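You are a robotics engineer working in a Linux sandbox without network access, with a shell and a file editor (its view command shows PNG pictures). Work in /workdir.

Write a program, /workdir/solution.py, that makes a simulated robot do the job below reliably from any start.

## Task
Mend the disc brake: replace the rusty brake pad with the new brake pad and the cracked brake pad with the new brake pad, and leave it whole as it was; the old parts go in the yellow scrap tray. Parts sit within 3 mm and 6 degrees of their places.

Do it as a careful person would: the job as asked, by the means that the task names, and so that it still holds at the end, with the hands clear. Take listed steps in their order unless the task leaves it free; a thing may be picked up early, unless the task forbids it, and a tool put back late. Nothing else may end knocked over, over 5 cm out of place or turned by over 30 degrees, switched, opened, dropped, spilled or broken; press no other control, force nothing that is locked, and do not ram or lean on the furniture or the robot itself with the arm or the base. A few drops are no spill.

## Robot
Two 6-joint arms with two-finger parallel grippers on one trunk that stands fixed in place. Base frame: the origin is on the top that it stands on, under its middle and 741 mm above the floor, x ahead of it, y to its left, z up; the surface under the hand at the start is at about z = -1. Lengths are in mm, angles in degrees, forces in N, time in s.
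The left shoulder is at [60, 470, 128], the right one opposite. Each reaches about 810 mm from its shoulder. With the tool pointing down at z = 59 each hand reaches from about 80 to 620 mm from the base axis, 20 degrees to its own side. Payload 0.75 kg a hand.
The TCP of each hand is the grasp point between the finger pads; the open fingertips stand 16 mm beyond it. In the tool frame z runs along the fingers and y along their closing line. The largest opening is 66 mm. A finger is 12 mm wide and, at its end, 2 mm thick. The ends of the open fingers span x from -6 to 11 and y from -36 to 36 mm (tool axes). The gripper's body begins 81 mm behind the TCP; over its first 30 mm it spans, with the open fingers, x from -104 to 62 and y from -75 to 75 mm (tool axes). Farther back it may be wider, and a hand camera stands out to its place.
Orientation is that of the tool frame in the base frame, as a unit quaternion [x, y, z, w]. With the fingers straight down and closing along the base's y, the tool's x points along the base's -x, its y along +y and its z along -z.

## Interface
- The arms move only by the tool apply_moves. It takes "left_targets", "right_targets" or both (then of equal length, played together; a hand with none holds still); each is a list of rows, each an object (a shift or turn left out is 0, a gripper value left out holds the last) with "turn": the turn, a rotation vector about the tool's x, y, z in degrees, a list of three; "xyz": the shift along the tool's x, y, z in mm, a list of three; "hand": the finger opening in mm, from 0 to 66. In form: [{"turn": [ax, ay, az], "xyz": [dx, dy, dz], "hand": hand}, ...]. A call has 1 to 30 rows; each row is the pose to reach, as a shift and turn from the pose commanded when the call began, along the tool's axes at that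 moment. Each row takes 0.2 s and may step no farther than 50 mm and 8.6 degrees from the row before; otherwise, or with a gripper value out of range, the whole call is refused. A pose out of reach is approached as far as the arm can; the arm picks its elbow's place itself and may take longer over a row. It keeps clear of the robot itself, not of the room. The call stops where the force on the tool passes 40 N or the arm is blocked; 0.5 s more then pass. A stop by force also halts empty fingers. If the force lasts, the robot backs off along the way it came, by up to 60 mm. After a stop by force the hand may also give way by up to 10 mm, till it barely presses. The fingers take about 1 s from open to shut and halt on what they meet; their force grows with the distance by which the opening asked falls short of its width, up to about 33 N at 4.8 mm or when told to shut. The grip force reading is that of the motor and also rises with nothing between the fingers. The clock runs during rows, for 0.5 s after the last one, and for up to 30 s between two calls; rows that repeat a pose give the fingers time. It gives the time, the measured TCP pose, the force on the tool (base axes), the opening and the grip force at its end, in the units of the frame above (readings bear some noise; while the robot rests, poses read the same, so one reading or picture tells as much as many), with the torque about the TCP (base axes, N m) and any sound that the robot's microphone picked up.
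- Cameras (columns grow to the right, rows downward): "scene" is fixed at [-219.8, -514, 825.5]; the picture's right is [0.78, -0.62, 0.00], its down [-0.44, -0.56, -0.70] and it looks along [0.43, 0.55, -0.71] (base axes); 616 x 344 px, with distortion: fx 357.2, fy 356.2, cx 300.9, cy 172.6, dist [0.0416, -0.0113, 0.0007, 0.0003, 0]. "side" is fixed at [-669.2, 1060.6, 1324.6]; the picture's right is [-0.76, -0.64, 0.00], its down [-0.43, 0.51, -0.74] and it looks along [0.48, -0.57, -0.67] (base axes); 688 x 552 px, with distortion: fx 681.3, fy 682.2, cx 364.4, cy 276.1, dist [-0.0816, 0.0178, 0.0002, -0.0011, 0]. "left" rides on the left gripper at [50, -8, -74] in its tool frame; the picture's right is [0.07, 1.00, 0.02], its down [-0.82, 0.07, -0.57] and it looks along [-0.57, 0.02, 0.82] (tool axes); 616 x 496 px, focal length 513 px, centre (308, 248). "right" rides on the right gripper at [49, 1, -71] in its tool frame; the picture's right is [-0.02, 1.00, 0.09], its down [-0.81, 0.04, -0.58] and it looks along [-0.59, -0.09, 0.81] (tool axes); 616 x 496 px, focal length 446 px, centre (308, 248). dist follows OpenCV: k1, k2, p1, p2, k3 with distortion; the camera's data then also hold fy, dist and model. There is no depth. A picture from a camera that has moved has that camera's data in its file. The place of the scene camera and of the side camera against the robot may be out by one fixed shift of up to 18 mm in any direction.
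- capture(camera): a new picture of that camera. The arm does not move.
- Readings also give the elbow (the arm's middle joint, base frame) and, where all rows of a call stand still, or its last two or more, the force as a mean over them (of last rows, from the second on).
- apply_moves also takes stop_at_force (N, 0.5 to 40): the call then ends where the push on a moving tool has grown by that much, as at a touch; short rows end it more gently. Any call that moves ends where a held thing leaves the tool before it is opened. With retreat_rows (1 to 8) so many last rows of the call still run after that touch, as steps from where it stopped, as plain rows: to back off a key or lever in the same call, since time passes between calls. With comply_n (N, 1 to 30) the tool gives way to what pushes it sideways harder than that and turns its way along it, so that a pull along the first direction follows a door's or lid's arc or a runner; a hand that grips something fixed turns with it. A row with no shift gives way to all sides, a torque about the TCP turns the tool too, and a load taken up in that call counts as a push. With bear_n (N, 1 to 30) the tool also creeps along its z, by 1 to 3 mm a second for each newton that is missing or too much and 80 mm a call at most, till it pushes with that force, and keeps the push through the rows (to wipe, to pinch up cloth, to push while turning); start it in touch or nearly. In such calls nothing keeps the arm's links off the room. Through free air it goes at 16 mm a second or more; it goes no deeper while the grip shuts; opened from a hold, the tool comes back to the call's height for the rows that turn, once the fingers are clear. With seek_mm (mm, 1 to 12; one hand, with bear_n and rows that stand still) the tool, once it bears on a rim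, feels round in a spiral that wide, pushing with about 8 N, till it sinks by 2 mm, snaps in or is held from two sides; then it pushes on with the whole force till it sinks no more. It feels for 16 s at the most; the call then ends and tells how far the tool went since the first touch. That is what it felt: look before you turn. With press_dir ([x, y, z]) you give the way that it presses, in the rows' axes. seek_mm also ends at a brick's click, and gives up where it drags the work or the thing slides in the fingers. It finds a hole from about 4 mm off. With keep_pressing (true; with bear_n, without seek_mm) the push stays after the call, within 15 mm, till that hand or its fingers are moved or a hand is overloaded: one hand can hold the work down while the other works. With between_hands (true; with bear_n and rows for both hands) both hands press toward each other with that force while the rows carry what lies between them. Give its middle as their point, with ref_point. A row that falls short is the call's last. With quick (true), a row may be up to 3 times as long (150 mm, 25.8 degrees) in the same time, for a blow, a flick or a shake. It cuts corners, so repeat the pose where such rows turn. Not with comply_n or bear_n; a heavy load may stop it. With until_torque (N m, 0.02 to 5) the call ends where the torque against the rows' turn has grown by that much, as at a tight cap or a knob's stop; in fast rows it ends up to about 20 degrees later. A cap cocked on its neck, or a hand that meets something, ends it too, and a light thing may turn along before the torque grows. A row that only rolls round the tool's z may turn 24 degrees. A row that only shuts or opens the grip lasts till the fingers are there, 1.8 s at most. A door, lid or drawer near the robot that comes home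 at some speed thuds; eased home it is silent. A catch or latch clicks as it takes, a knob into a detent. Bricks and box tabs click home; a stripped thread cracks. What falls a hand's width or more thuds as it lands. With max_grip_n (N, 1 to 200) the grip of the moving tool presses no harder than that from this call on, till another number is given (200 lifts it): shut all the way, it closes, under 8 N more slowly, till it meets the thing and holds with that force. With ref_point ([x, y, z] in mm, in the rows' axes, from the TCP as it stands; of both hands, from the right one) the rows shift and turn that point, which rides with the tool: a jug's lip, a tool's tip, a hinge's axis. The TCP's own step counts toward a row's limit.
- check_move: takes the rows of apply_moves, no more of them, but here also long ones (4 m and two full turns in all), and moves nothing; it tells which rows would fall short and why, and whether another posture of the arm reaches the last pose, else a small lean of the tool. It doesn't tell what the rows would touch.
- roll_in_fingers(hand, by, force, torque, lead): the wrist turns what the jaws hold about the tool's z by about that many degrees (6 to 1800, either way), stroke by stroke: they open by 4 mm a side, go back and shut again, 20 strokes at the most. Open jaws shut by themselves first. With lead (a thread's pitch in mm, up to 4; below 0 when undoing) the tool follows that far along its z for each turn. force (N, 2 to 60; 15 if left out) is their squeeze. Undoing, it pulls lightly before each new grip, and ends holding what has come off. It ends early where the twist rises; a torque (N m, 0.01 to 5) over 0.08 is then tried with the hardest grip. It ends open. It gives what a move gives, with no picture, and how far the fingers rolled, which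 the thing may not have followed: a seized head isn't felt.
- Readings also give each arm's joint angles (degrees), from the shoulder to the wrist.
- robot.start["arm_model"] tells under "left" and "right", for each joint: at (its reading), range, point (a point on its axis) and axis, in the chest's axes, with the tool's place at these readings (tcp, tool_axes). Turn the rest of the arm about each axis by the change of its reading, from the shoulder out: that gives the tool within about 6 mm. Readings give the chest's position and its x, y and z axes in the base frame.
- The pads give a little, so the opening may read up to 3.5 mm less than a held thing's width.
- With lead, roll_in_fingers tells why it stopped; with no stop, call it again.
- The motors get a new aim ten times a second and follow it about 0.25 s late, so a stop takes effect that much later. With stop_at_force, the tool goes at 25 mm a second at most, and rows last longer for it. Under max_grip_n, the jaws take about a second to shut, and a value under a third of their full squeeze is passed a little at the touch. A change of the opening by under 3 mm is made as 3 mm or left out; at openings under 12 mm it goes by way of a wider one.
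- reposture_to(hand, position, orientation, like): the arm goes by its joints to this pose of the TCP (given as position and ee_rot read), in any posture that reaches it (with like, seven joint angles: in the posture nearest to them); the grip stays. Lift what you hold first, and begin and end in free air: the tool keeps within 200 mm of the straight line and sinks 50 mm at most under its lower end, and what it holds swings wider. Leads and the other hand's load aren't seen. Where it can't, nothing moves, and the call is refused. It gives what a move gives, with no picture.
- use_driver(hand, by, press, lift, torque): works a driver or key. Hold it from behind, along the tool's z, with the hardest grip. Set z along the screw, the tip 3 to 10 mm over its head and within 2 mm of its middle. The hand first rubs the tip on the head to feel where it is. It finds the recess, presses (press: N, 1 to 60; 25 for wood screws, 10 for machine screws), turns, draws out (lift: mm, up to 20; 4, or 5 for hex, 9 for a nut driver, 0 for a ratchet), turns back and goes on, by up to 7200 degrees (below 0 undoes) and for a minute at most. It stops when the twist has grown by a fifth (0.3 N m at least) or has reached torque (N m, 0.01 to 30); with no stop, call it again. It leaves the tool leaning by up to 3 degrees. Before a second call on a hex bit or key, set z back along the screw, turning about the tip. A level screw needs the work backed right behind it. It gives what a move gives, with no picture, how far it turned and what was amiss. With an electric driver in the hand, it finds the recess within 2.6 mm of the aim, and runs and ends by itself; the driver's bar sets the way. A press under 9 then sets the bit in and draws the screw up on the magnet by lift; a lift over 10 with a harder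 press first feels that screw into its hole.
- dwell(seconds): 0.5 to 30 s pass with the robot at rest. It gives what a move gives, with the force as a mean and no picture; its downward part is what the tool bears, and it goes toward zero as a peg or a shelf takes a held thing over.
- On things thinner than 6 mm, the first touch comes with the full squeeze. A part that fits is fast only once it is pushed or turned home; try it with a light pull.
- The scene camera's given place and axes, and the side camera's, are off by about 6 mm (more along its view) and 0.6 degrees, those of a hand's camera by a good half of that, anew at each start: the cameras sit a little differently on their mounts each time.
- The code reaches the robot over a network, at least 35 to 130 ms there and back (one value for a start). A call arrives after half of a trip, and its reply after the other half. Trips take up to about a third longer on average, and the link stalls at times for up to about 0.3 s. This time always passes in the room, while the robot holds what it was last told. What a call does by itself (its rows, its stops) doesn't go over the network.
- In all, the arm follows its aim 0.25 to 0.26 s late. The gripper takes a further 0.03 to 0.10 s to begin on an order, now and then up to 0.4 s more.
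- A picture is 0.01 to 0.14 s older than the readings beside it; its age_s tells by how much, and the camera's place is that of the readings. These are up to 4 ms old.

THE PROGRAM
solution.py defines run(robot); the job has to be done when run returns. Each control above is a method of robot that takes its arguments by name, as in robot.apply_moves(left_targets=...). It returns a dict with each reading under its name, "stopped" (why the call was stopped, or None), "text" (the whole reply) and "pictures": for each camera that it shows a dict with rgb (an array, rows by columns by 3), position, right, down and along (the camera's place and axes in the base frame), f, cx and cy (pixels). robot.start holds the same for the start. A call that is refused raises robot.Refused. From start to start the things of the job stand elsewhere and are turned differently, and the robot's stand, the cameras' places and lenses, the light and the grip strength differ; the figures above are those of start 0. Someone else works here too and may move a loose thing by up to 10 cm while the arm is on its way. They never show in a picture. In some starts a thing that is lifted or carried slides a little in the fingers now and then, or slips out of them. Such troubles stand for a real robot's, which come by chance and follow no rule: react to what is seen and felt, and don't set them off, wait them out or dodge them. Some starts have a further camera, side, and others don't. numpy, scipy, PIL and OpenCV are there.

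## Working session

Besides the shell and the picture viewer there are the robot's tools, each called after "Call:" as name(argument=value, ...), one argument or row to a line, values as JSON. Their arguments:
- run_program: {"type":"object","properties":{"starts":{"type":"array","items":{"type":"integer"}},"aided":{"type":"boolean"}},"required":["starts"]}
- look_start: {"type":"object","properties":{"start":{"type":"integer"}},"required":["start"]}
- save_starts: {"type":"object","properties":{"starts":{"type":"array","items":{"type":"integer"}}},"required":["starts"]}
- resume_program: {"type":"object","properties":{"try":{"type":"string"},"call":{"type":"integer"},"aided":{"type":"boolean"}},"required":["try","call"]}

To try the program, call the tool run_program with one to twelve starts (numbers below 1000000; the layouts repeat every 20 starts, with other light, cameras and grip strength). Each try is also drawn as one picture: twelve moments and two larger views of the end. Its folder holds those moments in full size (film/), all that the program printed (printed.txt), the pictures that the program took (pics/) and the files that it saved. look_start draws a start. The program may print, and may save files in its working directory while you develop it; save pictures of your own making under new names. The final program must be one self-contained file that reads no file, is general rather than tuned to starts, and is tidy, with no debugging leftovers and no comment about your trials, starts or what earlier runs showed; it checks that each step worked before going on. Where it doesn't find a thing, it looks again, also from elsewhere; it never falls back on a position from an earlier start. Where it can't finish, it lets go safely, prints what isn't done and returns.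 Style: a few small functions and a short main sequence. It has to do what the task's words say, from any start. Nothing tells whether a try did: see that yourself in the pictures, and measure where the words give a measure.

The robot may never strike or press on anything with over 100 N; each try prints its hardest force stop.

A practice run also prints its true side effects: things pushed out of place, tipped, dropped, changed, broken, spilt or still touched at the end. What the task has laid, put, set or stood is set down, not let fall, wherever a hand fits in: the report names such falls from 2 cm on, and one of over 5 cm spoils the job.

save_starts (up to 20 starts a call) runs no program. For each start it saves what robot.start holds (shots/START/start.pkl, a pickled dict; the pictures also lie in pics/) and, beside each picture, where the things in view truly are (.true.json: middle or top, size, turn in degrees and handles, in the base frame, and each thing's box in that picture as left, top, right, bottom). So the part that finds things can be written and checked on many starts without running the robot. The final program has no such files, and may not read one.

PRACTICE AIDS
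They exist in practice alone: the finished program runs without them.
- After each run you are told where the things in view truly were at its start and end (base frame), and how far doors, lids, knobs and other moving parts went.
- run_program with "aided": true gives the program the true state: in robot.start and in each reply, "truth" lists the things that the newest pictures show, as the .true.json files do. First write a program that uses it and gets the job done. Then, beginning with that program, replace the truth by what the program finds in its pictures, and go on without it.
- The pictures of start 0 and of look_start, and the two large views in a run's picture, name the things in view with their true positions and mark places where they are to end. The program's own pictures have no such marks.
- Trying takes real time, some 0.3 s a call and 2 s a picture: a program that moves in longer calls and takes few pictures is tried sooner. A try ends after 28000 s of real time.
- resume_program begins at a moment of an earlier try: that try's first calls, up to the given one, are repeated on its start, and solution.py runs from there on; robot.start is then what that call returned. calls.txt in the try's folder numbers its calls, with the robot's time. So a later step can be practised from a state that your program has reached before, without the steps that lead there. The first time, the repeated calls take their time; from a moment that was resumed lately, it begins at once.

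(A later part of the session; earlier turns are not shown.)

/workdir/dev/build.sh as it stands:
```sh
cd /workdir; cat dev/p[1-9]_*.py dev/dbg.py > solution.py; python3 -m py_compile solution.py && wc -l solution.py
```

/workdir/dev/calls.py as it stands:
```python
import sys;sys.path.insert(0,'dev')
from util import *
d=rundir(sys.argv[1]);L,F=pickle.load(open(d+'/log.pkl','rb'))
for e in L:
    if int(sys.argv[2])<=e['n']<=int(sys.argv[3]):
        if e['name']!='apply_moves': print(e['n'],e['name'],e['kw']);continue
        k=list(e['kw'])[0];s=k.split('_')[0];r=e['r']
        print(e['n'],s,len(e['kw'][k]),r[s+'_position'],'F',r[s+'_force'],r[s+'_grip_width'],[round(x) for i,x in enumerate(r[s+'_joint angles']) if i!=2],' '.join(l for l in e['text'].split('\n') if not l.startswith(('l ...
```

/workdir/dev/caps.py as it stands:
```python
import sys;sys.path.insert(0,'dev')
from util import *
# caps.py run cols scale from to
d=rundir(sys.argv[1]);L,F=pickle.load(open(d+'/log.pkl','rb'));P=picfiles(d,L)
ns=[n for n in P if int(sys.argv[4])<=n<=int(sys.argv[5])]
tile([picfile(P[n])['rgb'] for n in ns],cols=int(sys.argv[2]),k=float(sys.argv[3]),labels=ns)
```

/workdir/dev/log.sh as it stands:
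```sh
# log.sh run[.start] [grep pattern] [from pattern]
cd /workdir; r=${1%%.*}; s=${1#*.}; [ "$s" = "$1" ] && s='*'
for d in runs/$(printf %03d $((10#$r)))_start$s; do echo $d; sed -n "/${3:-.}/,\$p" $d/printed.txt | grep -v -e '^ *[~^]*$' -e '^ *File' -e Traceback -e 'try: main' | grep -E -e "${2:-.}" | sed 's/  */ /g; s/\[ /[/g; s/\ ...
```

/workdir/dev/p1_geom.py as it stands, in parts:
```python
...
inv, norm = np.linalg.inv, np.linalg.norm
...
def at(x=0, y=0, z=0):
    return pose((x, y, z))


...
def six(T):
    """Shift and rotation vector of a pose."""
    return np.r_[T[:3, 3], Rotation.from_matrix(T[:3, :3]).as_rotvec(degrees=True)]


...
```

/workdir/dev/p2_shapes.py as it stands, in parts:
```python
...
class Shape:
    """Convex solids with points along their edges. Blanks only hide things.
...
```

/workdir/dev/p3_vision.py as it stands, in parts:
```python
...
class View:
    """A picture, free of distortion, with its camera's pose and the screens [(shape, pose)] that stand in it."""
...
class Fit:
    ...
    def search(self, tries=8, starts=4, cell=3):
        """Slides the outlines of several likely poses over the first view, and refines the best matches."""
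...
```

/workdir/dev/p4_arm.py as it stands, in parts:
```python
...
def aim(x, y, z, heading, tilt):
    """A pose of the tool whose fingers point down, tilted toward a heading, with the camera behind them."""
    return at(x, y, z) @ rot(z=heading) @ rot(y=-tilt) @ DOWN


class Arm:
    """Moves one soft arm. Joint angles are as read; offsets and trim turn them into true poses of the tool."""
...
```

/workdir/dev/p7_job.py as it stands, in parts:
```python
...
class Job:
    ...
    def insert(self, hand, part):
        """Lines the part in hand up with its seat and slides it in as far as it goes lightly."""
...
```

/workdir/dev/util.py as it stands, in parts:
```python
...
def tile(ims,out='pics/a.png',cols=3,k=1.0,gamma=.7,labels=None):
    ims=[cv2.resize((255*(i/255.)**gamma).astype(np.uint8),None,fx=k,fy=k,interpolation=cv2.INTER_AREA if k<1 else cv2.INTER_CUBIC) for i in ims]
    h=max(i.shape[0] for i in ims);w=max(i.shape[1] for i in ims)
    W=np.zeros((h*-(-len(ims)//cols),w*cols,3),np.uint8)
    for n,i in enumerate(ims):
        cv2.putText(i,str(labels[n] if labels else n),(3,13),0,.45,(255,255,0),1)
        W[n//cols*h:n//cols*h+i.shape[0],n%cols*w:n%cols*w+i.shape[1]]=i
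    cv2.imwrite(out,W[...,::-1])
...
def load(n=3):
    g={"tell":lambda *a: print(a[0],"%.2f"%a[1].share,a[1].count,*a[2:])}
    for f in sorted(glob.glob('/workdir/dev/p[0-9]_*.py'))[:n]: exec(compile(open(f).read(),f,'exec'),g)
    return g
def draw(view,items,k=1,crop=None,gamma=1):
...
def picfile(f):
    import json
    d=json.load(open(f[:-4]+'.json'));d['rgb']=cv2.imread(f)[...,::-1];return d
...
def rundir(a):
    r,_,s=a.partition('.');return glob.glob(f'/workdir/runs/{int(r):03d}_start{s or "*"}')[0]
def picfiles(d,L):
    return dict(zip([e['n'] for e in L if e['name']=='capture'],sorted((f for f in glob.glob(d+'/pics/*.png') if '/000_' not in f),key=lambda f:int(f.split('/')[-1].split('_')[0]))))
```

Call:
run_program(
  starts=[6,0,9,10,13,17],
  aided=true,
)

```text
start 6: the program ran to its end; ended at 193 s after 131 calls; force stops 0; side effects: none; picture: runs/019_start6/film.png
truly, at the start (base frame, mm): new brake pad middle [275.0, -248.0, 50.0], turned -76.0 degrees; new brake pad middle [330.0, -235.0, 50.0], turned -76.0 degrees; pad pin middle [248.0, 13.0, 139.0], turned -76.0 degrees; pad cover middle [259.0, 16.0, 145.0], turned -76.0 degrees; rusty brake pad middle [247.0, 13.0, 136.0], turned -76.0 degrees; cracked brake pad middle [270.0, 19.0, 136.0], turned 104.0 degrees; yellow scrap tray top [181.0, 295.0, 0.0], turned -72.0 degrees; scrap tray middle [181.0, 295.0, 14.0], turned -72.0 degrees; leaflet middle [532.0, 343.0, 134.0], turned -72.0 degrees
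truly, at the end (base frame, mm): new brake pad middle [275.0, -248.0, 50.0], turned -76.0 degrees; new brake pad middle [330.0, -235.0, 50.0], turned -76.0 degrees; pad pin middle [371.0, -519.0, 1.0], turned -178.0 degrees; pad cover middle [410.0, -394.0, 12.0], turned 180.0 degrees; rusty brake pad middle [247.0, 13.0, 136.0], turned -76.0 degrees; cracked brake pad middle [270.0, 19.0, 136.0], turned 104.0 degrees; yellow scrap tray top [181.0, 295.0, 0.0], turned -72.0 degrees; scrap tray middle [181.0, 295.0, 14.0], turned -72.0 degrees

start 0: the program ran to its end; ended at 244 s after 184 calls; force stops 0; side effects: brake old0 is still touched; picture: runs/019_start0/film.png
truly, at the start (base frame, mm): new brake pad middle [168.0, -274.0, 54.0], turned -79.0 degrees; new brake pad middle [224.0, -263.0, 54.0], turned -79.0 degrees; pad pin middle [157.0, -11.0, 144.0], turned -79.0 degrees; pad cover middle [167.0, -9.0, 151.0], turned -79.0 degrees; rusty brake pad middle [155.0, -11.0, 142.0], turned -79.0 degrees; cracked brake pad middle [180.0, -7.0, 142.0], turned 101.0 degrees; yellow scrap tray top [112.0, 254.0, 3.0], turned -76.0 degrees; leaflet middle [378.0, 395.0, 126.0], turned -80.0 degrees; brake cleaner can middle [506.0, 663.0, 108.0], turned -51.0 degrees; hydraulic fluid bottle middle [611.0, -87.0, 103.0], turned -53.0 degrees; scrap tray middle [112.0, 254.0, 16.0], turned -76.0 degrees
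truly, at the end (base frame, mm): new brake pad middle [168.0, -274.0, 54.0], turned -79.0 degrees; new brake pad middle [224.0, -263.0, 54.0], turned -79.0 degrees; pad pin middle [381.0, -499.0, 4.0], turned -177.0 degrees; pad cover middle [416.0, -393.0, 15.0], turned 180.0 degrees; rusty brake pad middle [154.0, -10.0, 223.0], turned -78.0 degrees; cracked brake pad middle [180.0, -7.0, 142.0], turned 101.0 degrees; yellow scrap tray top [112.0, 254.0, 3.0], turned -76.0 degrees; scrap tray middle [112.0, 254.0, 16.0], turned -76.0 degrees

start 9: the program ran to its end; ended at 804 s after 573 calls; force stops 0; side effects: none; picture: runs/019_start9/film.png
truly, at the start (base frame, mm): new brake pad middle [206.0, -242.0, 49.0], turned -97.0 degrees; new brake pad middle [264.0, -249.0, 49.0], turned -97.0 degrees; pad pin middle [274.0, 12.0, 142.0], turned -97.0 degrees; pad cover middle [285.0, 10.0, 149.0], turned -97.0 degrees; rusty brake pad middle [273.0, 12.0, 139.0], turned -97.0 degrees; cracked brake pad middle [298.0, 9.0, 139.0], turned 83.0 degrees; yellow scrap tray top [309.0, 304.0, -3.0], turned -97.0 degrees; scrap tray middle [309.0, 304.0, 11.0], turned -97.0 degrees
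truly, at the end (base frame, mm): new brake pad middle [273.0, 11.0, 139.0], turned -97.0 degrees; new brake pad middle [297.0, 10.0, 139.0], turned 83.0 degrees; pad pin middle [275.0, 12.0, 142.0], turned 83.0 degrees; pad cover middle [285.0, 10.0, 149.0], turned -97.0 degrees; rusty brake pad middle [347.0, 303.0, 4.0], turned -8.0 degrees; cracked brake pad middle [280.0, 318.0, 4.0], turned 172.0 degrees; scrap tray middle [309.0, 305.0, 11.0], turned -97.0 degrees

start 10: the program ran to its end; ended at 636 s after 459 calls; force stops 0; side effects: none; picture: runs/019_start10/film.png
truly, at the start (base frame, mm): new brake pad middle [191.0, -258.0, 55.0], turned -82.0 degrees; new brake pad middle [249.0, -250.0, 55.0], turned -82.0 degrees; pad pin middle [192.0, 4.0, 147.0], turned -82.0 degrees; pad cover middle [203.0, 6.0, 154.0], turned -82.0 degrees; rusty brake pad middle [191.0, 4.0, 145.0], turned -82.0 degrees; cracked brake pad middle [216.0, 8.0, 145.0], turned 98.0 degrees; yellow scrap tray top [172.0, 268.0, 3.0], turned -91.0 degrees; scrap tray middle [172.0, 268.0, 16.0], turned -91.0 degrees; hydraulic fluid bottle middle [623.0, -17.0, 102.0], turned -105.0 degrees; leaflet middle [493.0, 394.0, 123.0], turned -77.0 degrees
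truly, at the end (base frame, mm): new brake pad middle [216.0, 8.0, 145.0], turned 97.0 degrees; new brake pad middle [191.0, 5.0, 145.0], turned -83.0 degrees; pad pin middle [105.0, -60.0, 5.0], turned -12.0 degrees; pad cover middle [408.0, -392.0, 16.0], turned 179.0 degrees; rusty brake pad middle [207.0, 276.0, 10.0], turned -178.0 degrees; cracked brake pad middle [136.0, 282.0, 10.0], turned 4.0 degrees; yellow scrap tray top [172.0, 269.0, 3.0], turned -91.0 degrees; scrap tray middle [172.0, 269.0, 16.0], turned -91.0 degrees; leaflet middle [493.0, 394.0, 123.0], turned -77.0 degrees

start 13: the program ran to its end; ended at 752 s after 542 calls; force stops 0; side effects: none; picture: runs/019_start13/film.png
truly, at the start (base frame, mm): new brake pad middle [315.0, -220.0, 46.0], turned -79.0 degrees; new brake pad middle [372.0, -209.0, 46.0], turned -79.0 degrees; pad pin middle [301.0, 42.0, 138.0], turned -79.0 degrees; pad cover middle [312.0, 44.0, 145.0], turned -79.0 degrees; rusty brake pad middle [299.0, 42.0, 135.0], turned -79.0 degrees; cracked brake pad middle [324.0, 47.0, 135.0], turned 101.0 degrees; yellow scrap tray top [259.0, 305.0, -6.0], turned -86.0 degrees; scrap tray middle [259.0, 305.0, 7.0], turned -86.0 degrees; leaflet middle [580.0, 307.0, 117.0], turned -62.0 degrees
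truly, at the end (base frame, mm): new brake pad middle [300.0, 43.0, 135.0], turned -79.0 degrees; new brake pad middle [324.0, 46.0, 135.0], turned 101.0 degrees; pad pin middle [302.0, 42.0, 138.0], turned -79.0 degrees; pad cover middle [312.0, 44.0, 145.0], turned -78.0 degrees; rusty brake pad middle [290.0, 310.0, 1.0], turned 4.0 degrees; cracked brake pad middle [226.0, 301.0, 1.0], turned -176.0 degrees; yellow scrap tray top [259.0, 305.0, -6.0], turned -86.0 degrees; scrap tray middle [259.0, 305.0, 7.0], turned -86.0 degrees; leaflet middle [580.0, 307.0, 117.0], turned -62.0 degrees

start 17: the program ran to its end; ended at 812 s after 566 calls; force stops 0; side effects: none; picture: runs/019_start17/film.png
truly, at the start (base frame, mm): new brake pad middle [302.0, -268.0, 51.0], turned -87.0 degrees; new brake pad middle [360.0, -264.0, 51.0], turned -87.0 degrees; pad pin middle [324.0, -6.0, 143.0], turned -87.0 degrees; pad cover middle [335.0, -6.0, 150.0], turned -87.0 degrees; rusty brake pad middle [322.0, -6.0, 141.0], turned -87.0 degrees; cracked brake pad middle [348.0, -5.0, 141.0], turned 93.0 degrees; yellow scrap tray top [326.0, 263.0, -1.0], turned -77.0 degrees; scrap tray middle [326.0, 263.0, 13.0], turned -77.0 degrees
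truly, at the end (base frame, mm): new brake pad middle [322.0, -6.0, 141.0], turned -86.0 degrees; new brake pad middle [347.0, -6.0, 141.0], turned 93.0 degrees; pad pin middle [325.0, -6.0, 143.0], turned -87.0 degrees; pad cover middle [335.0, -6.0, 150.0], turned -86.0 degrees; rusty brake pad middle [358.0, 275.0, 6.0], turned 6.0 degrees; cracked brake pad middle [293.0, 252.0, 6.0], turned -169.0 degrees; yellow scrap tray top [326.0, 263.0, -1.0], turned -77.0 degrees; scrap tray middle [326.0, 263.0, 13.0], turned -77.0 degrees
```

```bash
cd /workdir; for s in 6 0; do bash dev/log.sh 19.$s 'tray|Setback|!!|grasp [a-z]' | head -16; done; for s in 9 13 17; do bash dev/log.sh 19.$s 'Setback|!! [cg]|grasp pad pin|inspect' | cut -c1-150; done;  bash dev/log.sh 19.10 . 'inspect.*new front' | grep -v anchor | head -30
```

```text
runs/019_start6
grasp pad cover 0 5 off [2.2 -0.6 1.1 -0 0.2 -0.1] opening 45.2 45.8
 !! call 43 pop 
grasp pad pin 0 5 off [0.9 -0.2 0.1 0.3 0.4 0.3] opening 15.7 16.5
 !! call 103 pop 
 !! slack 121 [-6.1 1 -0.2 1.1 -0.1 -5]
Setback: the left arm was stopped.
 !! beyond range [-30.9 -51.3 96.7 -7.5 129 19.9]
Setback: the left arm does not reach.
 !! beyond range [-32 -51.3 96.7 -7.2 128.9 19.2]
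Setback: the left arm does not reach.
 !! beyond range [-31.6 -51.3 96.7 -7.3 129 19.7]
Setback: the left arm does not reach.
 !! beyond range [-30.9 -51.3 96.8 -7.4 129 20.8]
Setback: the left arm does not reach.
 !! beyond range [-30.8 -51.3 96.8 -7.4 129.1 21.4]
runs/019_start0
grasp pad cover 0 5 off [2.7 -0.2 1.5 -0.5 0.6 0.3] opening 46.2 46.5
 !! call 42 pop 
grasp pad pin 0 5 off [1.1 0.6 0.1 0.6 0.6 -0.3] opening 16.0 16.7
 !! call 102 pop 
tray [112 258.4] [139.2 182.9] 14
grasp rusty pad 1 5 off [2.2 0.7 3.5 -0.1 0.1 -0] opening 3.6 4.4
 !! call 146 stopped in row 2 (left hand): the held thing left the tool; the commanded pose is now the 
 !! slack 146 [0.4 -1.1 -0.8 -1.1 0.3 0.3]
Setback: the rusty pad left the fingers.
grasp rusty pad 1 5 off [1.6 0 -1 -0 0.5 0.1] opening 3.4 4.4
Setback: the left arm does not reach.
Setback: the left arm does not reach.
Setback: the left arm does not reach.
Setback: the left arm does not reach.
Setback: the left arm does not reach.
runs/019_start9
 !! call 44 pop 
grasp pad pin 1 5 off [0.7 -0.6 0.4 -0.2 0.1 0.2] opening 15.2 16.4
 !! call 104 pop 
 !! call 106 stopped in row 3 (right hand): the held thing left the tool; the commanded pose is now the 
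Setback: the pad pin left the fingers.
114 inspect [3.3 -3.5 -0.8 -0.2 0.8 1.7] share 0.40 626 fill 0.00 pad pin [3.5 -1.9 -1.4 -0.3 0.8 1.7]
301 inspect [-0.4 0.5 0.7 -0.4 -0.3 0.3] share 0.79 543 fill 0.76 new rear pad [-0.4 0.4 0.6 -0.4 -0.4 0.3]
370 inspect [0.6 -0.4 0.5 -0.1 -0.1 0.4] share 0.89 426 fill 0.88 new front pad [0.7 -0.2 0.5 -0.1 -0.1 0.4]
grasp pad pin 1 5 off [0.9 0.4 0.5 0.1 0.3 -0.1] opening 15.2 16.4
 !! call 453 snap 
460 inspect [0.9 0.1 0.4 0.3 0.2 0.1] share 0.74 612 fill 0.86 pad pin [0.9 0.3 0.2 0.3 0.2 0.1]
 !! go left [1.3 -1.4 -0.7] 0.4283931218983418
 !! call 530 snap 
 !! go left [-0.9 0.1 7.7] 0.5125041754531962
572 inspect [0.1 -0.1 0.2 0.5 -0.1 0] share 0.88 631 fill 0.76 pad cover [0.1 0 0.2 0.5 -0.1 0]
runs/019_start13
 !! call 44 pop 
grasp pad pin 1 5 off [-0.4 -0.7 -1.5 0.5 -0.3 -0.5] opening 15.2 16.2
 !! call 97 pop 
280 inspect [-0.4 -0.6 0.4 0.3 -0 0.3] share 0.81 495 fill 0.88 new rear pad [-0.5 -0.6 0.4 0.2 -0.1 0.3]
349 inspect [0.5 0.8 0.3 -0.2 0.1 0.1] share 0.90 422 fill 0.85 new front pad [0.7 0.8 0.3 -0.2 0.1 0.1]
grasp pad pin 1 5 off [-0.1 4 1.9 -1.1 -0.2 0.2] opening 15.2 16.2
 !! call 444 snap 
451 inspect [0.7 0.1 0.2 0.3 0.3 0.2] share 0.77 608 fill 0.86 pad pin [0.6 0.2 -0 0.4 0.3 0.2]
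 !! call 533 snap 
541 inspect [0.2 -0.2 0.1 0.1 -0.3 0.5] share 0.86 619 fill 0.69 pad cover [0.2 -0.2 0.2 0.1 -0.3 0.5]
runs/019_start17
 !! call 45 pop 
grasp pad pin 0 5 off [-0.5 0.9 0.1 0.6 0.2 -0.1] opening 16.3 17.1
 !! call 106 pop 
 !! call 143 stopped in row 1 (left hand): the held thing left the tool; the commanded pose is now the 
Setback: the rusty pad left the fingers.
151 inspect [-0.8 0.4 0.3 0.2 0.2 0.1] share 0.86 423 fill 0.94 rusty pad [-0.7 0.4 0.3 0.2 0.2 0.1]
315 inspect [-0.5 -0.5 0.3 0.3 -0 0] share 0.80 452 fill 0.79 new rear pad [-0.5 -0.5 0.3 0.3 -0 0]
375 inspect [-0.6 0.7 0.3 -0.1 0.1 0.2] share 0.86 423 fill 0.87 new front pad [-0.6 0.8 0.3 -0.1 0.2 0.2]
grasp pad pin 2 5 off [-1.3 -0.9 -0.6 0.3 -0.3 -0.5] opening 15.0 16.3
 !! call 453 stopped in row 3 (right hand): the arm was blocked (hand on something outside); the comman 
 !! call 459 snap 
466 inspect [0.4 0.2 -0.1 0.5 -0.2 0] share 0.75 613 fill 0.86 pad pin [0.5 0.3 0.1 0.5 -0.3 0]
 !! call 557 snap 
565 inspect [0.2 -0.2 -0 0.7 -0 1] share 0.84 624 fill 0.81 pad cover [0.1 0 -0 0.7 -0.1 1]
runs/019_start10
387 inspect [0.3 0.7 0.1 -0.3 0 0.1] share 0.80 414 fill 0.87 new front pad [0.4 0.7 0.1 -0.3 0.1 0.1]
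389 recognise [9.5 20.3 -0.3 -0.4 -1.5 -3.4] share 0.33 465 fill 0.00 pad pin 0 [138.4 -11.6 7.7] [-0 -0.5 0.9]
389 recognise [3.1 -0.1 0 0 -0 -2.9] share 0.91 133 fill 0.00 pad pin 0 [135.3 -63.6 7.9] [-0.1 -0.5 0.9]
391 recognise [0 -0.5 0.7 0.8 -0.3 -2.3] share 0.75 301 fill 0.87 pad pin 93 [135.2 -66.7 9] [-0 -0.5 0.9]
395 grasp [-1.4 0.5 0.3 -0.4 -0 0.4] share 0.84 262 
 close 98.77581732401615 0.9352598566308244
0.0/5.1 2.0/8.2 
grasp pad pin 0 5 off [-1 0.7 0.4 -0.3 0.3 -0] opening 16.1 17.1
 !! call 403 stopped in row 4 (right hand): the held thing left the tool; the commanded pose is now the 
 !! slack 403 [0.2 -0.7 -0.6 0.2 0.5 -0.7]
Setback: the pad pin left the fingers.
 at call 403
412 inspect [3.8 -0.2 -3.6 0.1 0.2 0.9] share 0.25 598 fill 0.00 pad pin [3.7 -0.1 -3.7 0.1 0.2 0.9]
414 recognise [-0.2 -0 -0.3 -0.5 1.1 1.5] share 0.79 416 fill 0.86 pad pin 138 [108.8 -60.5 7.1] [-0.1 -0.5 0.9]
 !! call 415 time_s: 553.0 | left_position: [155.2, 148.2, 222.8] | left_ee_rot: [0.636, 0.641, -0.312, 0.296] | left_force: [2.1, -1.8, 1.4] | left_wrist_torque: [0.05, 0.07, -0.01] | left_grip_width: 65.7 | left_grip_f
 !! slack 415 [5.4 8.5 9.5 -11.8 -11.9 -25.3]
Setback: the right arm was stopped.
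 at call 415
 !! call 417 time_s: 557.2 | left_position: [220.3, 279.8, 330.8] | left_ee_rot: [0.399, 0.913, -0.038, 0.081] | left_force: [0.4, -0.4, -2.1] | left_wrist_torque: [-0.03, 0.02, -0.06] | left_grip_width: 65.7 | left_grip
423 inspect [-5.1 -2.7 -0.7 -0.3 1.1 -0.2] share 0.20 711 fill 0.00 pad pin [-5.6 -2.1 -1.6 -0.1 1.2 -0.2]
425 recognise [-0.1 0 -0.5 -0.6 1 1.6] share 0.80 416 fill 0.88 pad pin 142 [108.5 -60.8 6.9] [-0.1 -0.5 0.9]
 !! call 426 time_s: 573.4 | left_position: [153.4, 150.3, 221.2] | left_ee_rot: [0.639, 0.639, -0.311, 0.296] | left_force: [3.5, -1.5, 1.6] | left_wrist_torque: [0.01, 0.03, -0.11] | left_grip_width: 65.7 | left_grip_f
 !! slack 426 [6.1 8.3 8.4 -12.5 -11.5 -24.9]
Setback: the right arm was stopped.
 at call 426
 !! call 428 time_s: 577.6 | left_position: [218.2, 277.7, 329.9] | left_ee_rot: [0.401, 0.912, -0.037, 0.078] | left_force: [-0.2, -0.1, -2.8] | left_wrist_torque: [-0.05, -0.01, -0.07] | left_grip_width: 65.7 | left_gr
434 inspect [4 -2.6 1 0.2 -1.5 0.5] share 0.25 633 fill 0.00 pad pin [3.8 -2.8 2.1 0 -1.5 0.5]
436 recognise [-0.3 -0 -0.7 -0.3 1.3 1.5] share 0.77 416 fill 0.84 pad pin 132 [108.7 -60.6 6.8] [-0.1 -0.5 0.9]
 !! call 437 time_s: 594.1 | left_position: [152.4, 148.2, 223.2] | left_ee_rot: [0.637, 0.64, -0.311, 0.296] | left_force: [2.9, -2.7, 1.1] | left_wrist_torque: [0.03, 0.01, -0.02] | left_grip_width: 65.7 | left_grip_fo
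```

```bash
cd /workdir; python3 - <<'E'
import sys;sys.path.insert(0,'dev')
from util import *
L,F=pickle.load(open(rundir('19.10')+'/log.pkl','rb'))
for e in L:
    if e['n'] in (415,): print(e['text'][300:]); print({k:v for k,v in e['r'].items() if k!='truth' and not k.startswith(('left','chest'))})
L,F=pickle.load(open(rundir('18.7')+'/log.pkl','rb'))
for e in L:
    if e['n'] in (496,): print([l for l in e['text'].split('\n') if 'short' in l])
E
bash dev/log.sh 19.10 . 'grasp pad pin' | head -8; python3 dev/calls.py 19.10 100 108;  python3 dev/calls.py 19.9 103 107; python3 dev/calls.py 19.6 119 122; python3 dev/caps.py 19.10 4 0.65 389 414
```

```text
]
right_position: [84.1, -100.2, 151.0]
right_ee_rot: [0.889, -0.433, 0.144, 0.03]
right_force: [1.3, 0.9, 4.5]
right_wrist_torque: [0.14, 0.49, -0.32]
right_grip_width: 22.2
right_grip_force: 0.1
right_joint angles: [93.1, 10.6, 0.0, 92.8, -12.7, 87.8, -33.2]
right_elbow: [54.1, -355.9, 412.1]
right hand out of reach, approached as far as the arm can: row 11 (row 11: the arm would meet the robot's body; short by 4.0 mm and 2.0 degrees)
right joints allow a turn about the tool's z of: [210.0, 0.0]
chest position: [-0.2, -0.0, 128.1]
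chest axes: [[1.0, 0.0, 0.0], [0.0, 1.0, 0.0], [0.0, 0.0, 1.0]]
{'stopped': None, 'time_s': 553.0, 'right_position': [84.1, -100.2, 151.0], 'right_ee_rot': [0.889, -0.433, 0.144, 0.03], 'right_force': [1.3, 0.9, 4.5], 'right_wrist_torque': [0.14, 0.49, -0.32], 'right_grip_width': 22.2, 'right_grip_force': 0.1, 'right_joint angles': [93.1, 10.6, 0.0, 92.8, -12.7, 87.8, -33.2], 'right_elbow': [54.1, -355.9, 412.1], 'right hand out of reach, approached as far as the arm can': "row 11 (row 11: the arm would meet the robot's body; short by 4.0 mm and 2.0 degrees)", "right joints allow a turn about the tool's z of": [210.0, 0.0]}
['right hand out of reach, approached as far as the arm can: row 3 (row 3: the arm would meet the other arm; short by 13.0 mm and 2.0 degrees)']
runs/019_start10
grasp pad pin 0 5 off [-0.3 -0.1 -2 0.8 0.4 0.3] opening 16.1 17.1
0.0/0.0 1.5/0.2 2.9/0.3 4.4/0.3 5.9/0.3 7.3/0.4 8.8/0.5 10.2/2.6 11.1/2.7 12.6/8.4 12.4/9.2 13.6/14.4 13.5/18.9 13.7/28.1 12.4/28.5 13.8/28.9 15.2/35.4 
 !! call 99 stopped in row 2 (right hand): the held thing left the tool; the commanded pose is now the pop 
 !! slack 99 [0 -1.3 1 0.6 -0.4 0.9]
Setback: the pad pin left the fingers.
 at call 99
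105 anchor [-0.3 0.3 -0.7 -0.1 0.2 -0.2] share 0.79 985 
100 left 1 [219.5, 281.4, 327.4] F [0.1, 1.2, 0.6] 65.9 [50, -25, 96, 0, 99, 2] 
101 right 5 [61.8, -4.8, 170.5] F [-0.1, -1.5, -1.0] 19.9 [88, 23, 70, 4, 89, -14] 
102 right 5 [61.9, -4.9, 222.0] F [0.0, -6.7, -2.6] 19.9 [88, 23, 59, 4, 99, -14] 
103 right 13 [211.4, -280.9, 330.2] F [1.4, 2.6, 3.3] 19.9 [48, -26, 96, 4, 99, -1] 
104 left 7 [147.0, 84.9, 304.9] F [0.9, -0.7, 2.2] 65.9 [76, 0, 76, 4, 91, -14] 
105 capture {'camera': 'left'}
106 left 9 [150.3, 149.1, 223.8] F [1.8, -2.4, 1.7] 65.9 [59, -30, 133, 43, 39, -56] 
107 capture {'camera': 'left'}
108 right 6 [333.4, -416.3, 326.8] F [-3.6, -0.6, -3.5] 65.5 [9, -5, 78, 3, 119, -1] 
103 right 2 [211.6, 8.0, 152.8] F [16.2, 5.1, 0.8] 15.2 [69, 11, 96, 13, 44, 70] 
104 right 2 [153.1, 19.8, 150.8] F [-0.1, -0.6, 0.9] 15.2 [75, 11, 96, 15, 45, 70] heard: pop
105 right 1 [154.4, 19.3, 150.5] F [1.7, 3.0, 0.9] 15.2 [75, 11, 96, 15, 45, 71] 
106 right 3 [156.4, 17.8, 177.7] F [0.0, 0.1, -2.3] 0.0 [75, 10, 93, 13, 50, 73] stopped in row 3 (right hand): the held thing left the tool; the commanded pose is now the measured one
107 left 1 [216.7, 282.6, 326.0] F [1.2, -0.8, 1.3] 66.0 [50, -25, 96, 0, 99, 2] 
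119 capture {'camera': 'scene'}
120 capture {'camera': 'side'}
121 left 6 [81.1, 431.2, 325.4] F [1.1, 0.5, 2.4] 66.0 [36, -57, 110, 6, 121, -16] 
122 right 16 [220.6, -284.9, 331.2] F [1.5, 1.8, 2.9] 35.8 [50, -26, 96, -2, 98, 0] 
```

View /workdir/pics/a.png

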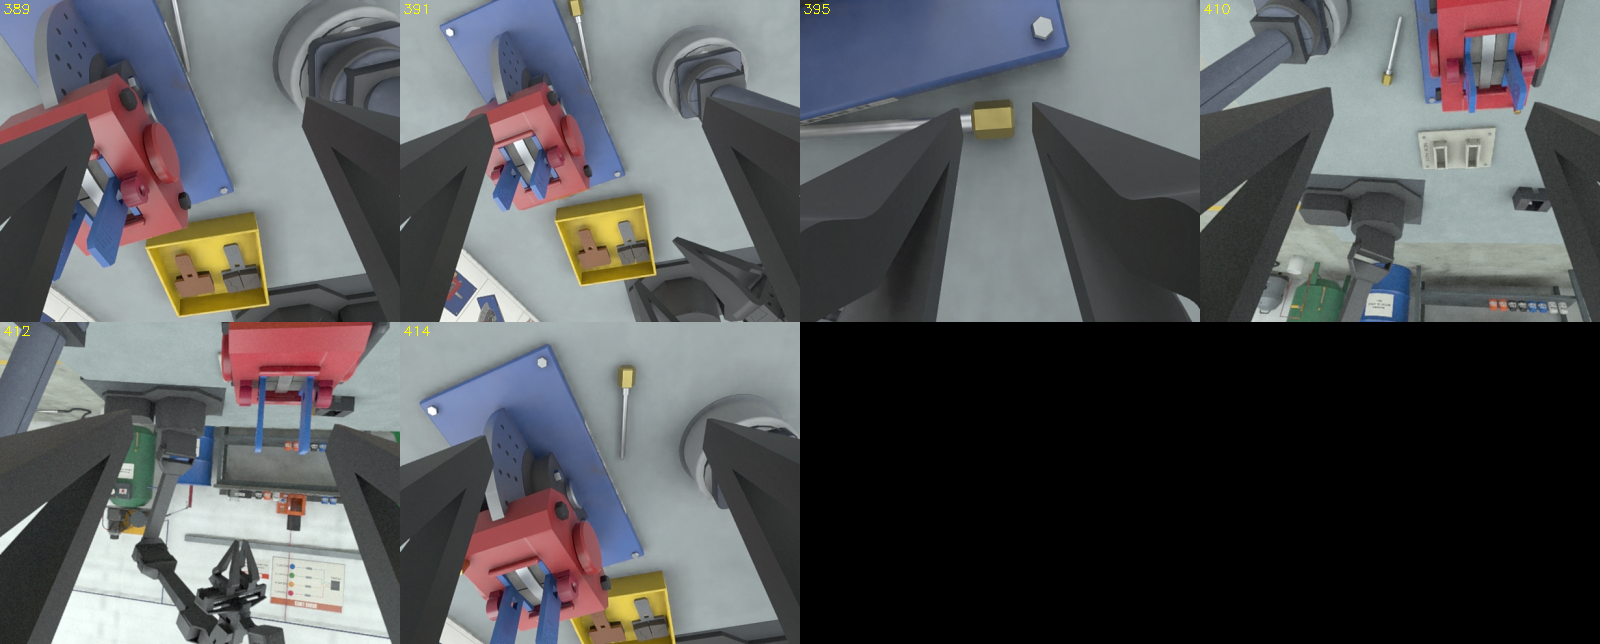

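```bash
cd /workdir; python3 dev/calls.py 19.0 100 106; python3 - <<'E'
import sys;sys.path.insert(0,'dev')
from util import *
globals().update(load(7))
ims=[]
rodz=lambda r,z0,z1,x=0:[(x+r*np.cos(t),r*np.sin(t),z) for t in np.arange(16)*np.pi/8 for z in (z0,z1)]
M=Shape([rodz(62,0,40),rodz(25,40,700,-20)],step=3)
for r,ns in (('19.10',(410,412,391)),('18.6',(116,))):
    d=rundir(r);L,F=pickle.load(open(d+'/log.pkl','rb'));P=picfiles(d,L)
    for n in ns:
        v=View(picfile(P[n]));f=[f for f in F if f['n']==n]
        if f: v.pose=f[0]['cam']
        ims.append(draw(v,[([(M,at())],at(),[])],1))
tile(ims,cols=2)
E
```

```text
100 right 2 [86.1, -16.8, 163.0] F [17.5, 10.4, 1.8] 16.0 [87, 18, 78, -1, 83, -14] 
101 right 2 [80.2, -18.2, 163.2] F [16.4, 8.8, 0.7] 16.0 [88, 18, 78, -1, 83, -13] 
102 right 2 [16.2, -23.2, 161.9] F [-1.7, 4.8, 0.3] 16.1 [95, 18, 78, 2, 84, -12] heard: pop
103 right 1 [18.4, -23.7, 161.6] F [-0.4, -2.2, -0.7] 16.1 [95, 18, 78, 2, 84, -12] 
104 right 4 [18.8, -24.0, 189.5] F [0.6, 0.0, -2.9] 16.1 [95, 18, 73, 2, 89, -12] 
105 right 20 [393.4, -457.5, 92.6] F [1.0, 0.3, 1.8] 16.0 [0, 19, 95, 4, 94, -2] 
106 right 2 [392.9, -460.5, 35.1] F [0.8, -0.3, 1.0] 16.0 [0, 25, 99, 3, 85, -3] 
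```

View /workdir/pics/a.png

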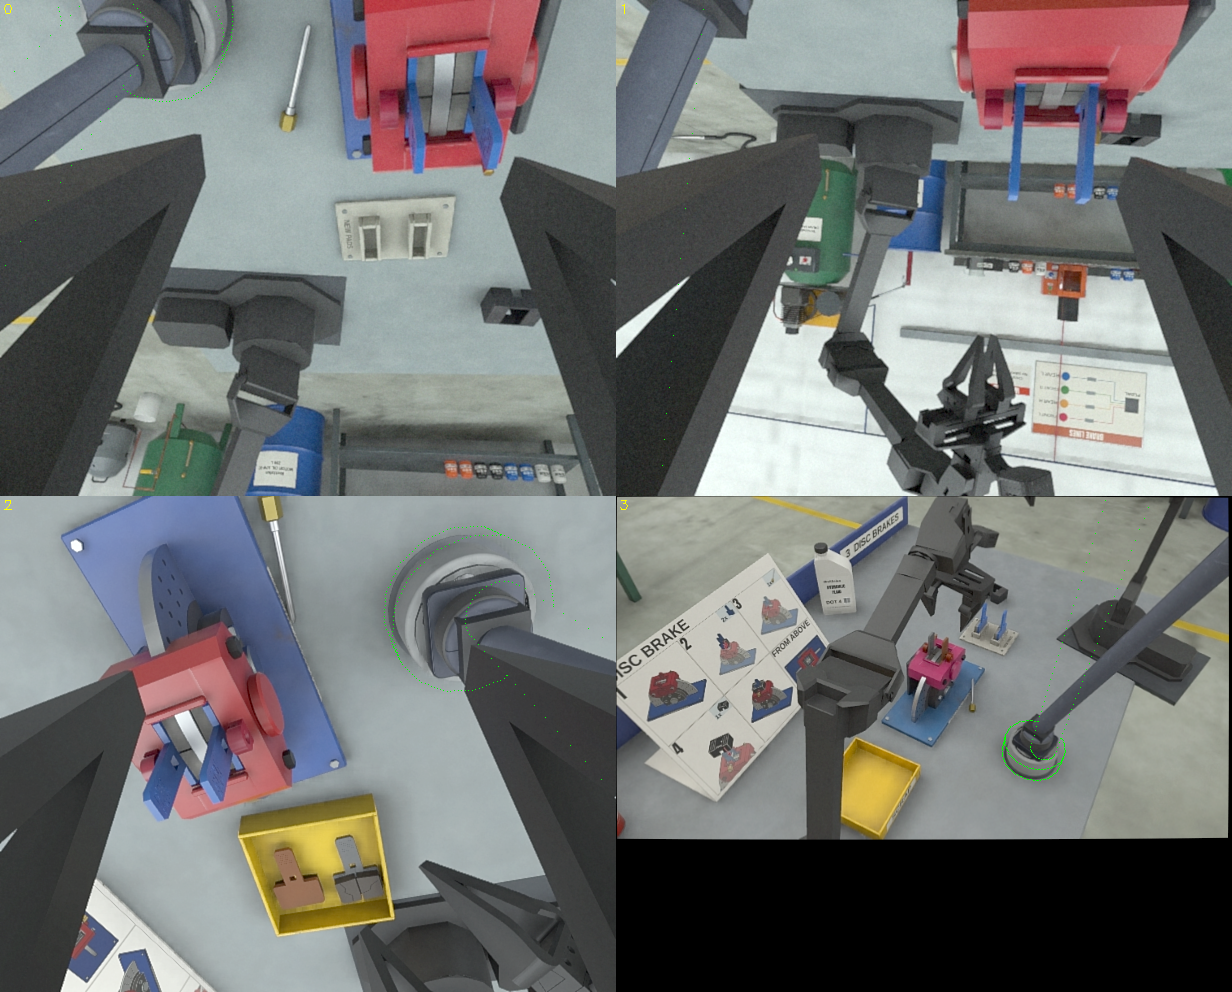

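```bash
cd /workdir; cat dev/p1_geom.py dev/p2_shapes.py dev/p3_vision.py dev/p4_arm.py > solution.py; cat >> solution.py <<'E'
import re
def run(robot):
    a=Arm(robot,'right');first=True
    for y in (-100,-50,0):
        for x in (20,50,80,110):
            out=[]
            for heading in (0,45,90,135,180):
                zs=list(range(250,-1,-10))
                rows=[six(inv(a.command)@aim(x,y,z,heading,0)).tolist() for z in zs]
                r=robot.check_move(right_targets=[{'xyz':s[:3],'turn':s[3:]} for s in rows])
                m=re.search(r'row (\d+): the arm would meet',r['text'])
                if m and first: print(r); first=False
                out.append(zs[int(m[1])-1] if m else '-')
            print(x,y,out)
    print(' '*3000)
E
```

```text
(no output)
```

Call:
run_program(
  starts=[10],
  aided=true,
)

```text
start 10: the program ran to its end; ended at 2 s after 60 calls; force stops 0; side effects: none; picture: runs/020_start10/film.png
truly, at the start (base frame, mm): new brake pad middle [191.0, -258.0, 55.0], turned -82.0 degrees; new brake pad middle [249.0, -250.0, 55.0], turned -82.0 degrees; pad pin middle [192.0, 4.0, 147.0], turned -82.0 degrees; pad cover middle [203.0, 6.0, 154.0], turned -82.0 degrees; rusty brake pad middle [191.0, 4.0, 145.0], turned -82.0 degrees; cracked brake pad middle [216.0, 8.0, 145.0], turned 98.0 degrees; yellow scrap tray top [172.0, 268.0, 3.0], turned -91.0 degrees; scrap tray middle [172.0, 268.0, 16.0], turned -91.0 degrees; hydraulic fluid bottle middle [623.0, -17.0, 102.0], turned -105.0 degrees; leaflet middle [493.0, 394.0, 123.0], turned -77.0 degrees
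truly, at the end (base frame, mm): new brake pad middle [191.0, -258.0, 55.0], turned -82.0 degrees; new brake pad middle [249.0, -250.0, 55.0], turned -82.0 degrees; pad pin middle [192.0, 4.0, 147.0], turned -82.0 degrees; pad cover middle [203.0, 6.0, 154.0], turned -82.0 degrees; rusty brake pad middle [191.0, 4.0, 145.0], turned -82.0 degrees; cracked brake pad middle [216.0, 8.0, 145.0], turned 98.0 degrees; yellow scrap tray top [172.0, 268.0, 3.0], turned -91.0 degrees; scrap tray middle [172.0, 268.0, 16.0], turned -91.0 degrees; hydraulic fluid bottle middle [623.0, -17.0, 102.0], turned -105.0 degrees; leaflet middle [493.0, 394.0, 123.0], turned -77.0 degrees
```

```bash
cd /workdir; cut -c1-1200 runs/020_start10/printed.txt | grep -v '^ *$'; bash dev/build.sh
```

```text
{'stopped': None, 'text': "right hand would fall short: row 23, 24, 25, 26 (row 23: the arm would meet the robot's body; short by 10.0 mm and 0.0 degrees; no clear posture reaches the last pose from here; it does with the tool turned by [21.0, 21.0, 1.0] degrees about the base axes)", 'right hand would fall short': "row 23, 24, 25, 26 (row 23: the arm would meet the robot's body; short by 10.0 mm and 0.0 degrees; no clear posture reaches the last pose from here; it does with the tool turned by [21.0, 21.0, 1.0] degrees about the base axes)", 'truth': [{'name': 'new brake pad', 'centre': [191.0, -258.0, 55.0], 'size': [55.0, 14.0, 96.0], 'yaw': -82.0, 'tilt': 0, 'foot_top_z': [7.0, 103.0]}, {'name': 'new brake pad', 'centre': [249.0, -250.0, 55.0], 'size': [55.0, 14.0, 96.0], 'yaw': -82.0, 'tilt': 0, 'foot_top_z': [7.0, 103.0]}, {'name': 'pad pin', 'centre': [192.0, 4.0, 147.0], 'size': [14.0, 17.0, 99.0], 'yaw': -82.0, 'tilt': 90, 'foot_top_z': [139.0, 156.0]}, {'name': 'pad cover', 'centre':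 [203.0, 6.0, 154.0], 'size': [72.0, 48.0, 33.0], 'yaw': -82.0, 'tilt': 0, 'foot_top_z': [138.0, 171.0]}, {'name': 'rusty brake pad', 'centre': [191.0, 4.0, 145.0], 'size': [55.0, 14.0, 96.0], 
20 -100 [30, 20, 50, 170, 30]
50 -100 [0, 10, '-', 90, 10]
80 -100 ['-', '-', '-', 0, '-']
110 -100 ['-', '-', '-', '-', '-']
20 -50 [110, 190, 80, 240, 110]
50 -50 [50, 100, 60, 150, 50]
80 -50 ['-', 40, 40, 60, '-']
110 -50 ['-', '-', '-', '-', '-']
20 0 [190, 170, 230, 170, 250]
50 0 [90, 100, 140, 100, 220]
80 0 [10, 40, 60, 40, 130]
110 0 ['-', '-', '-', '-', 30]
1110 solution.py
```

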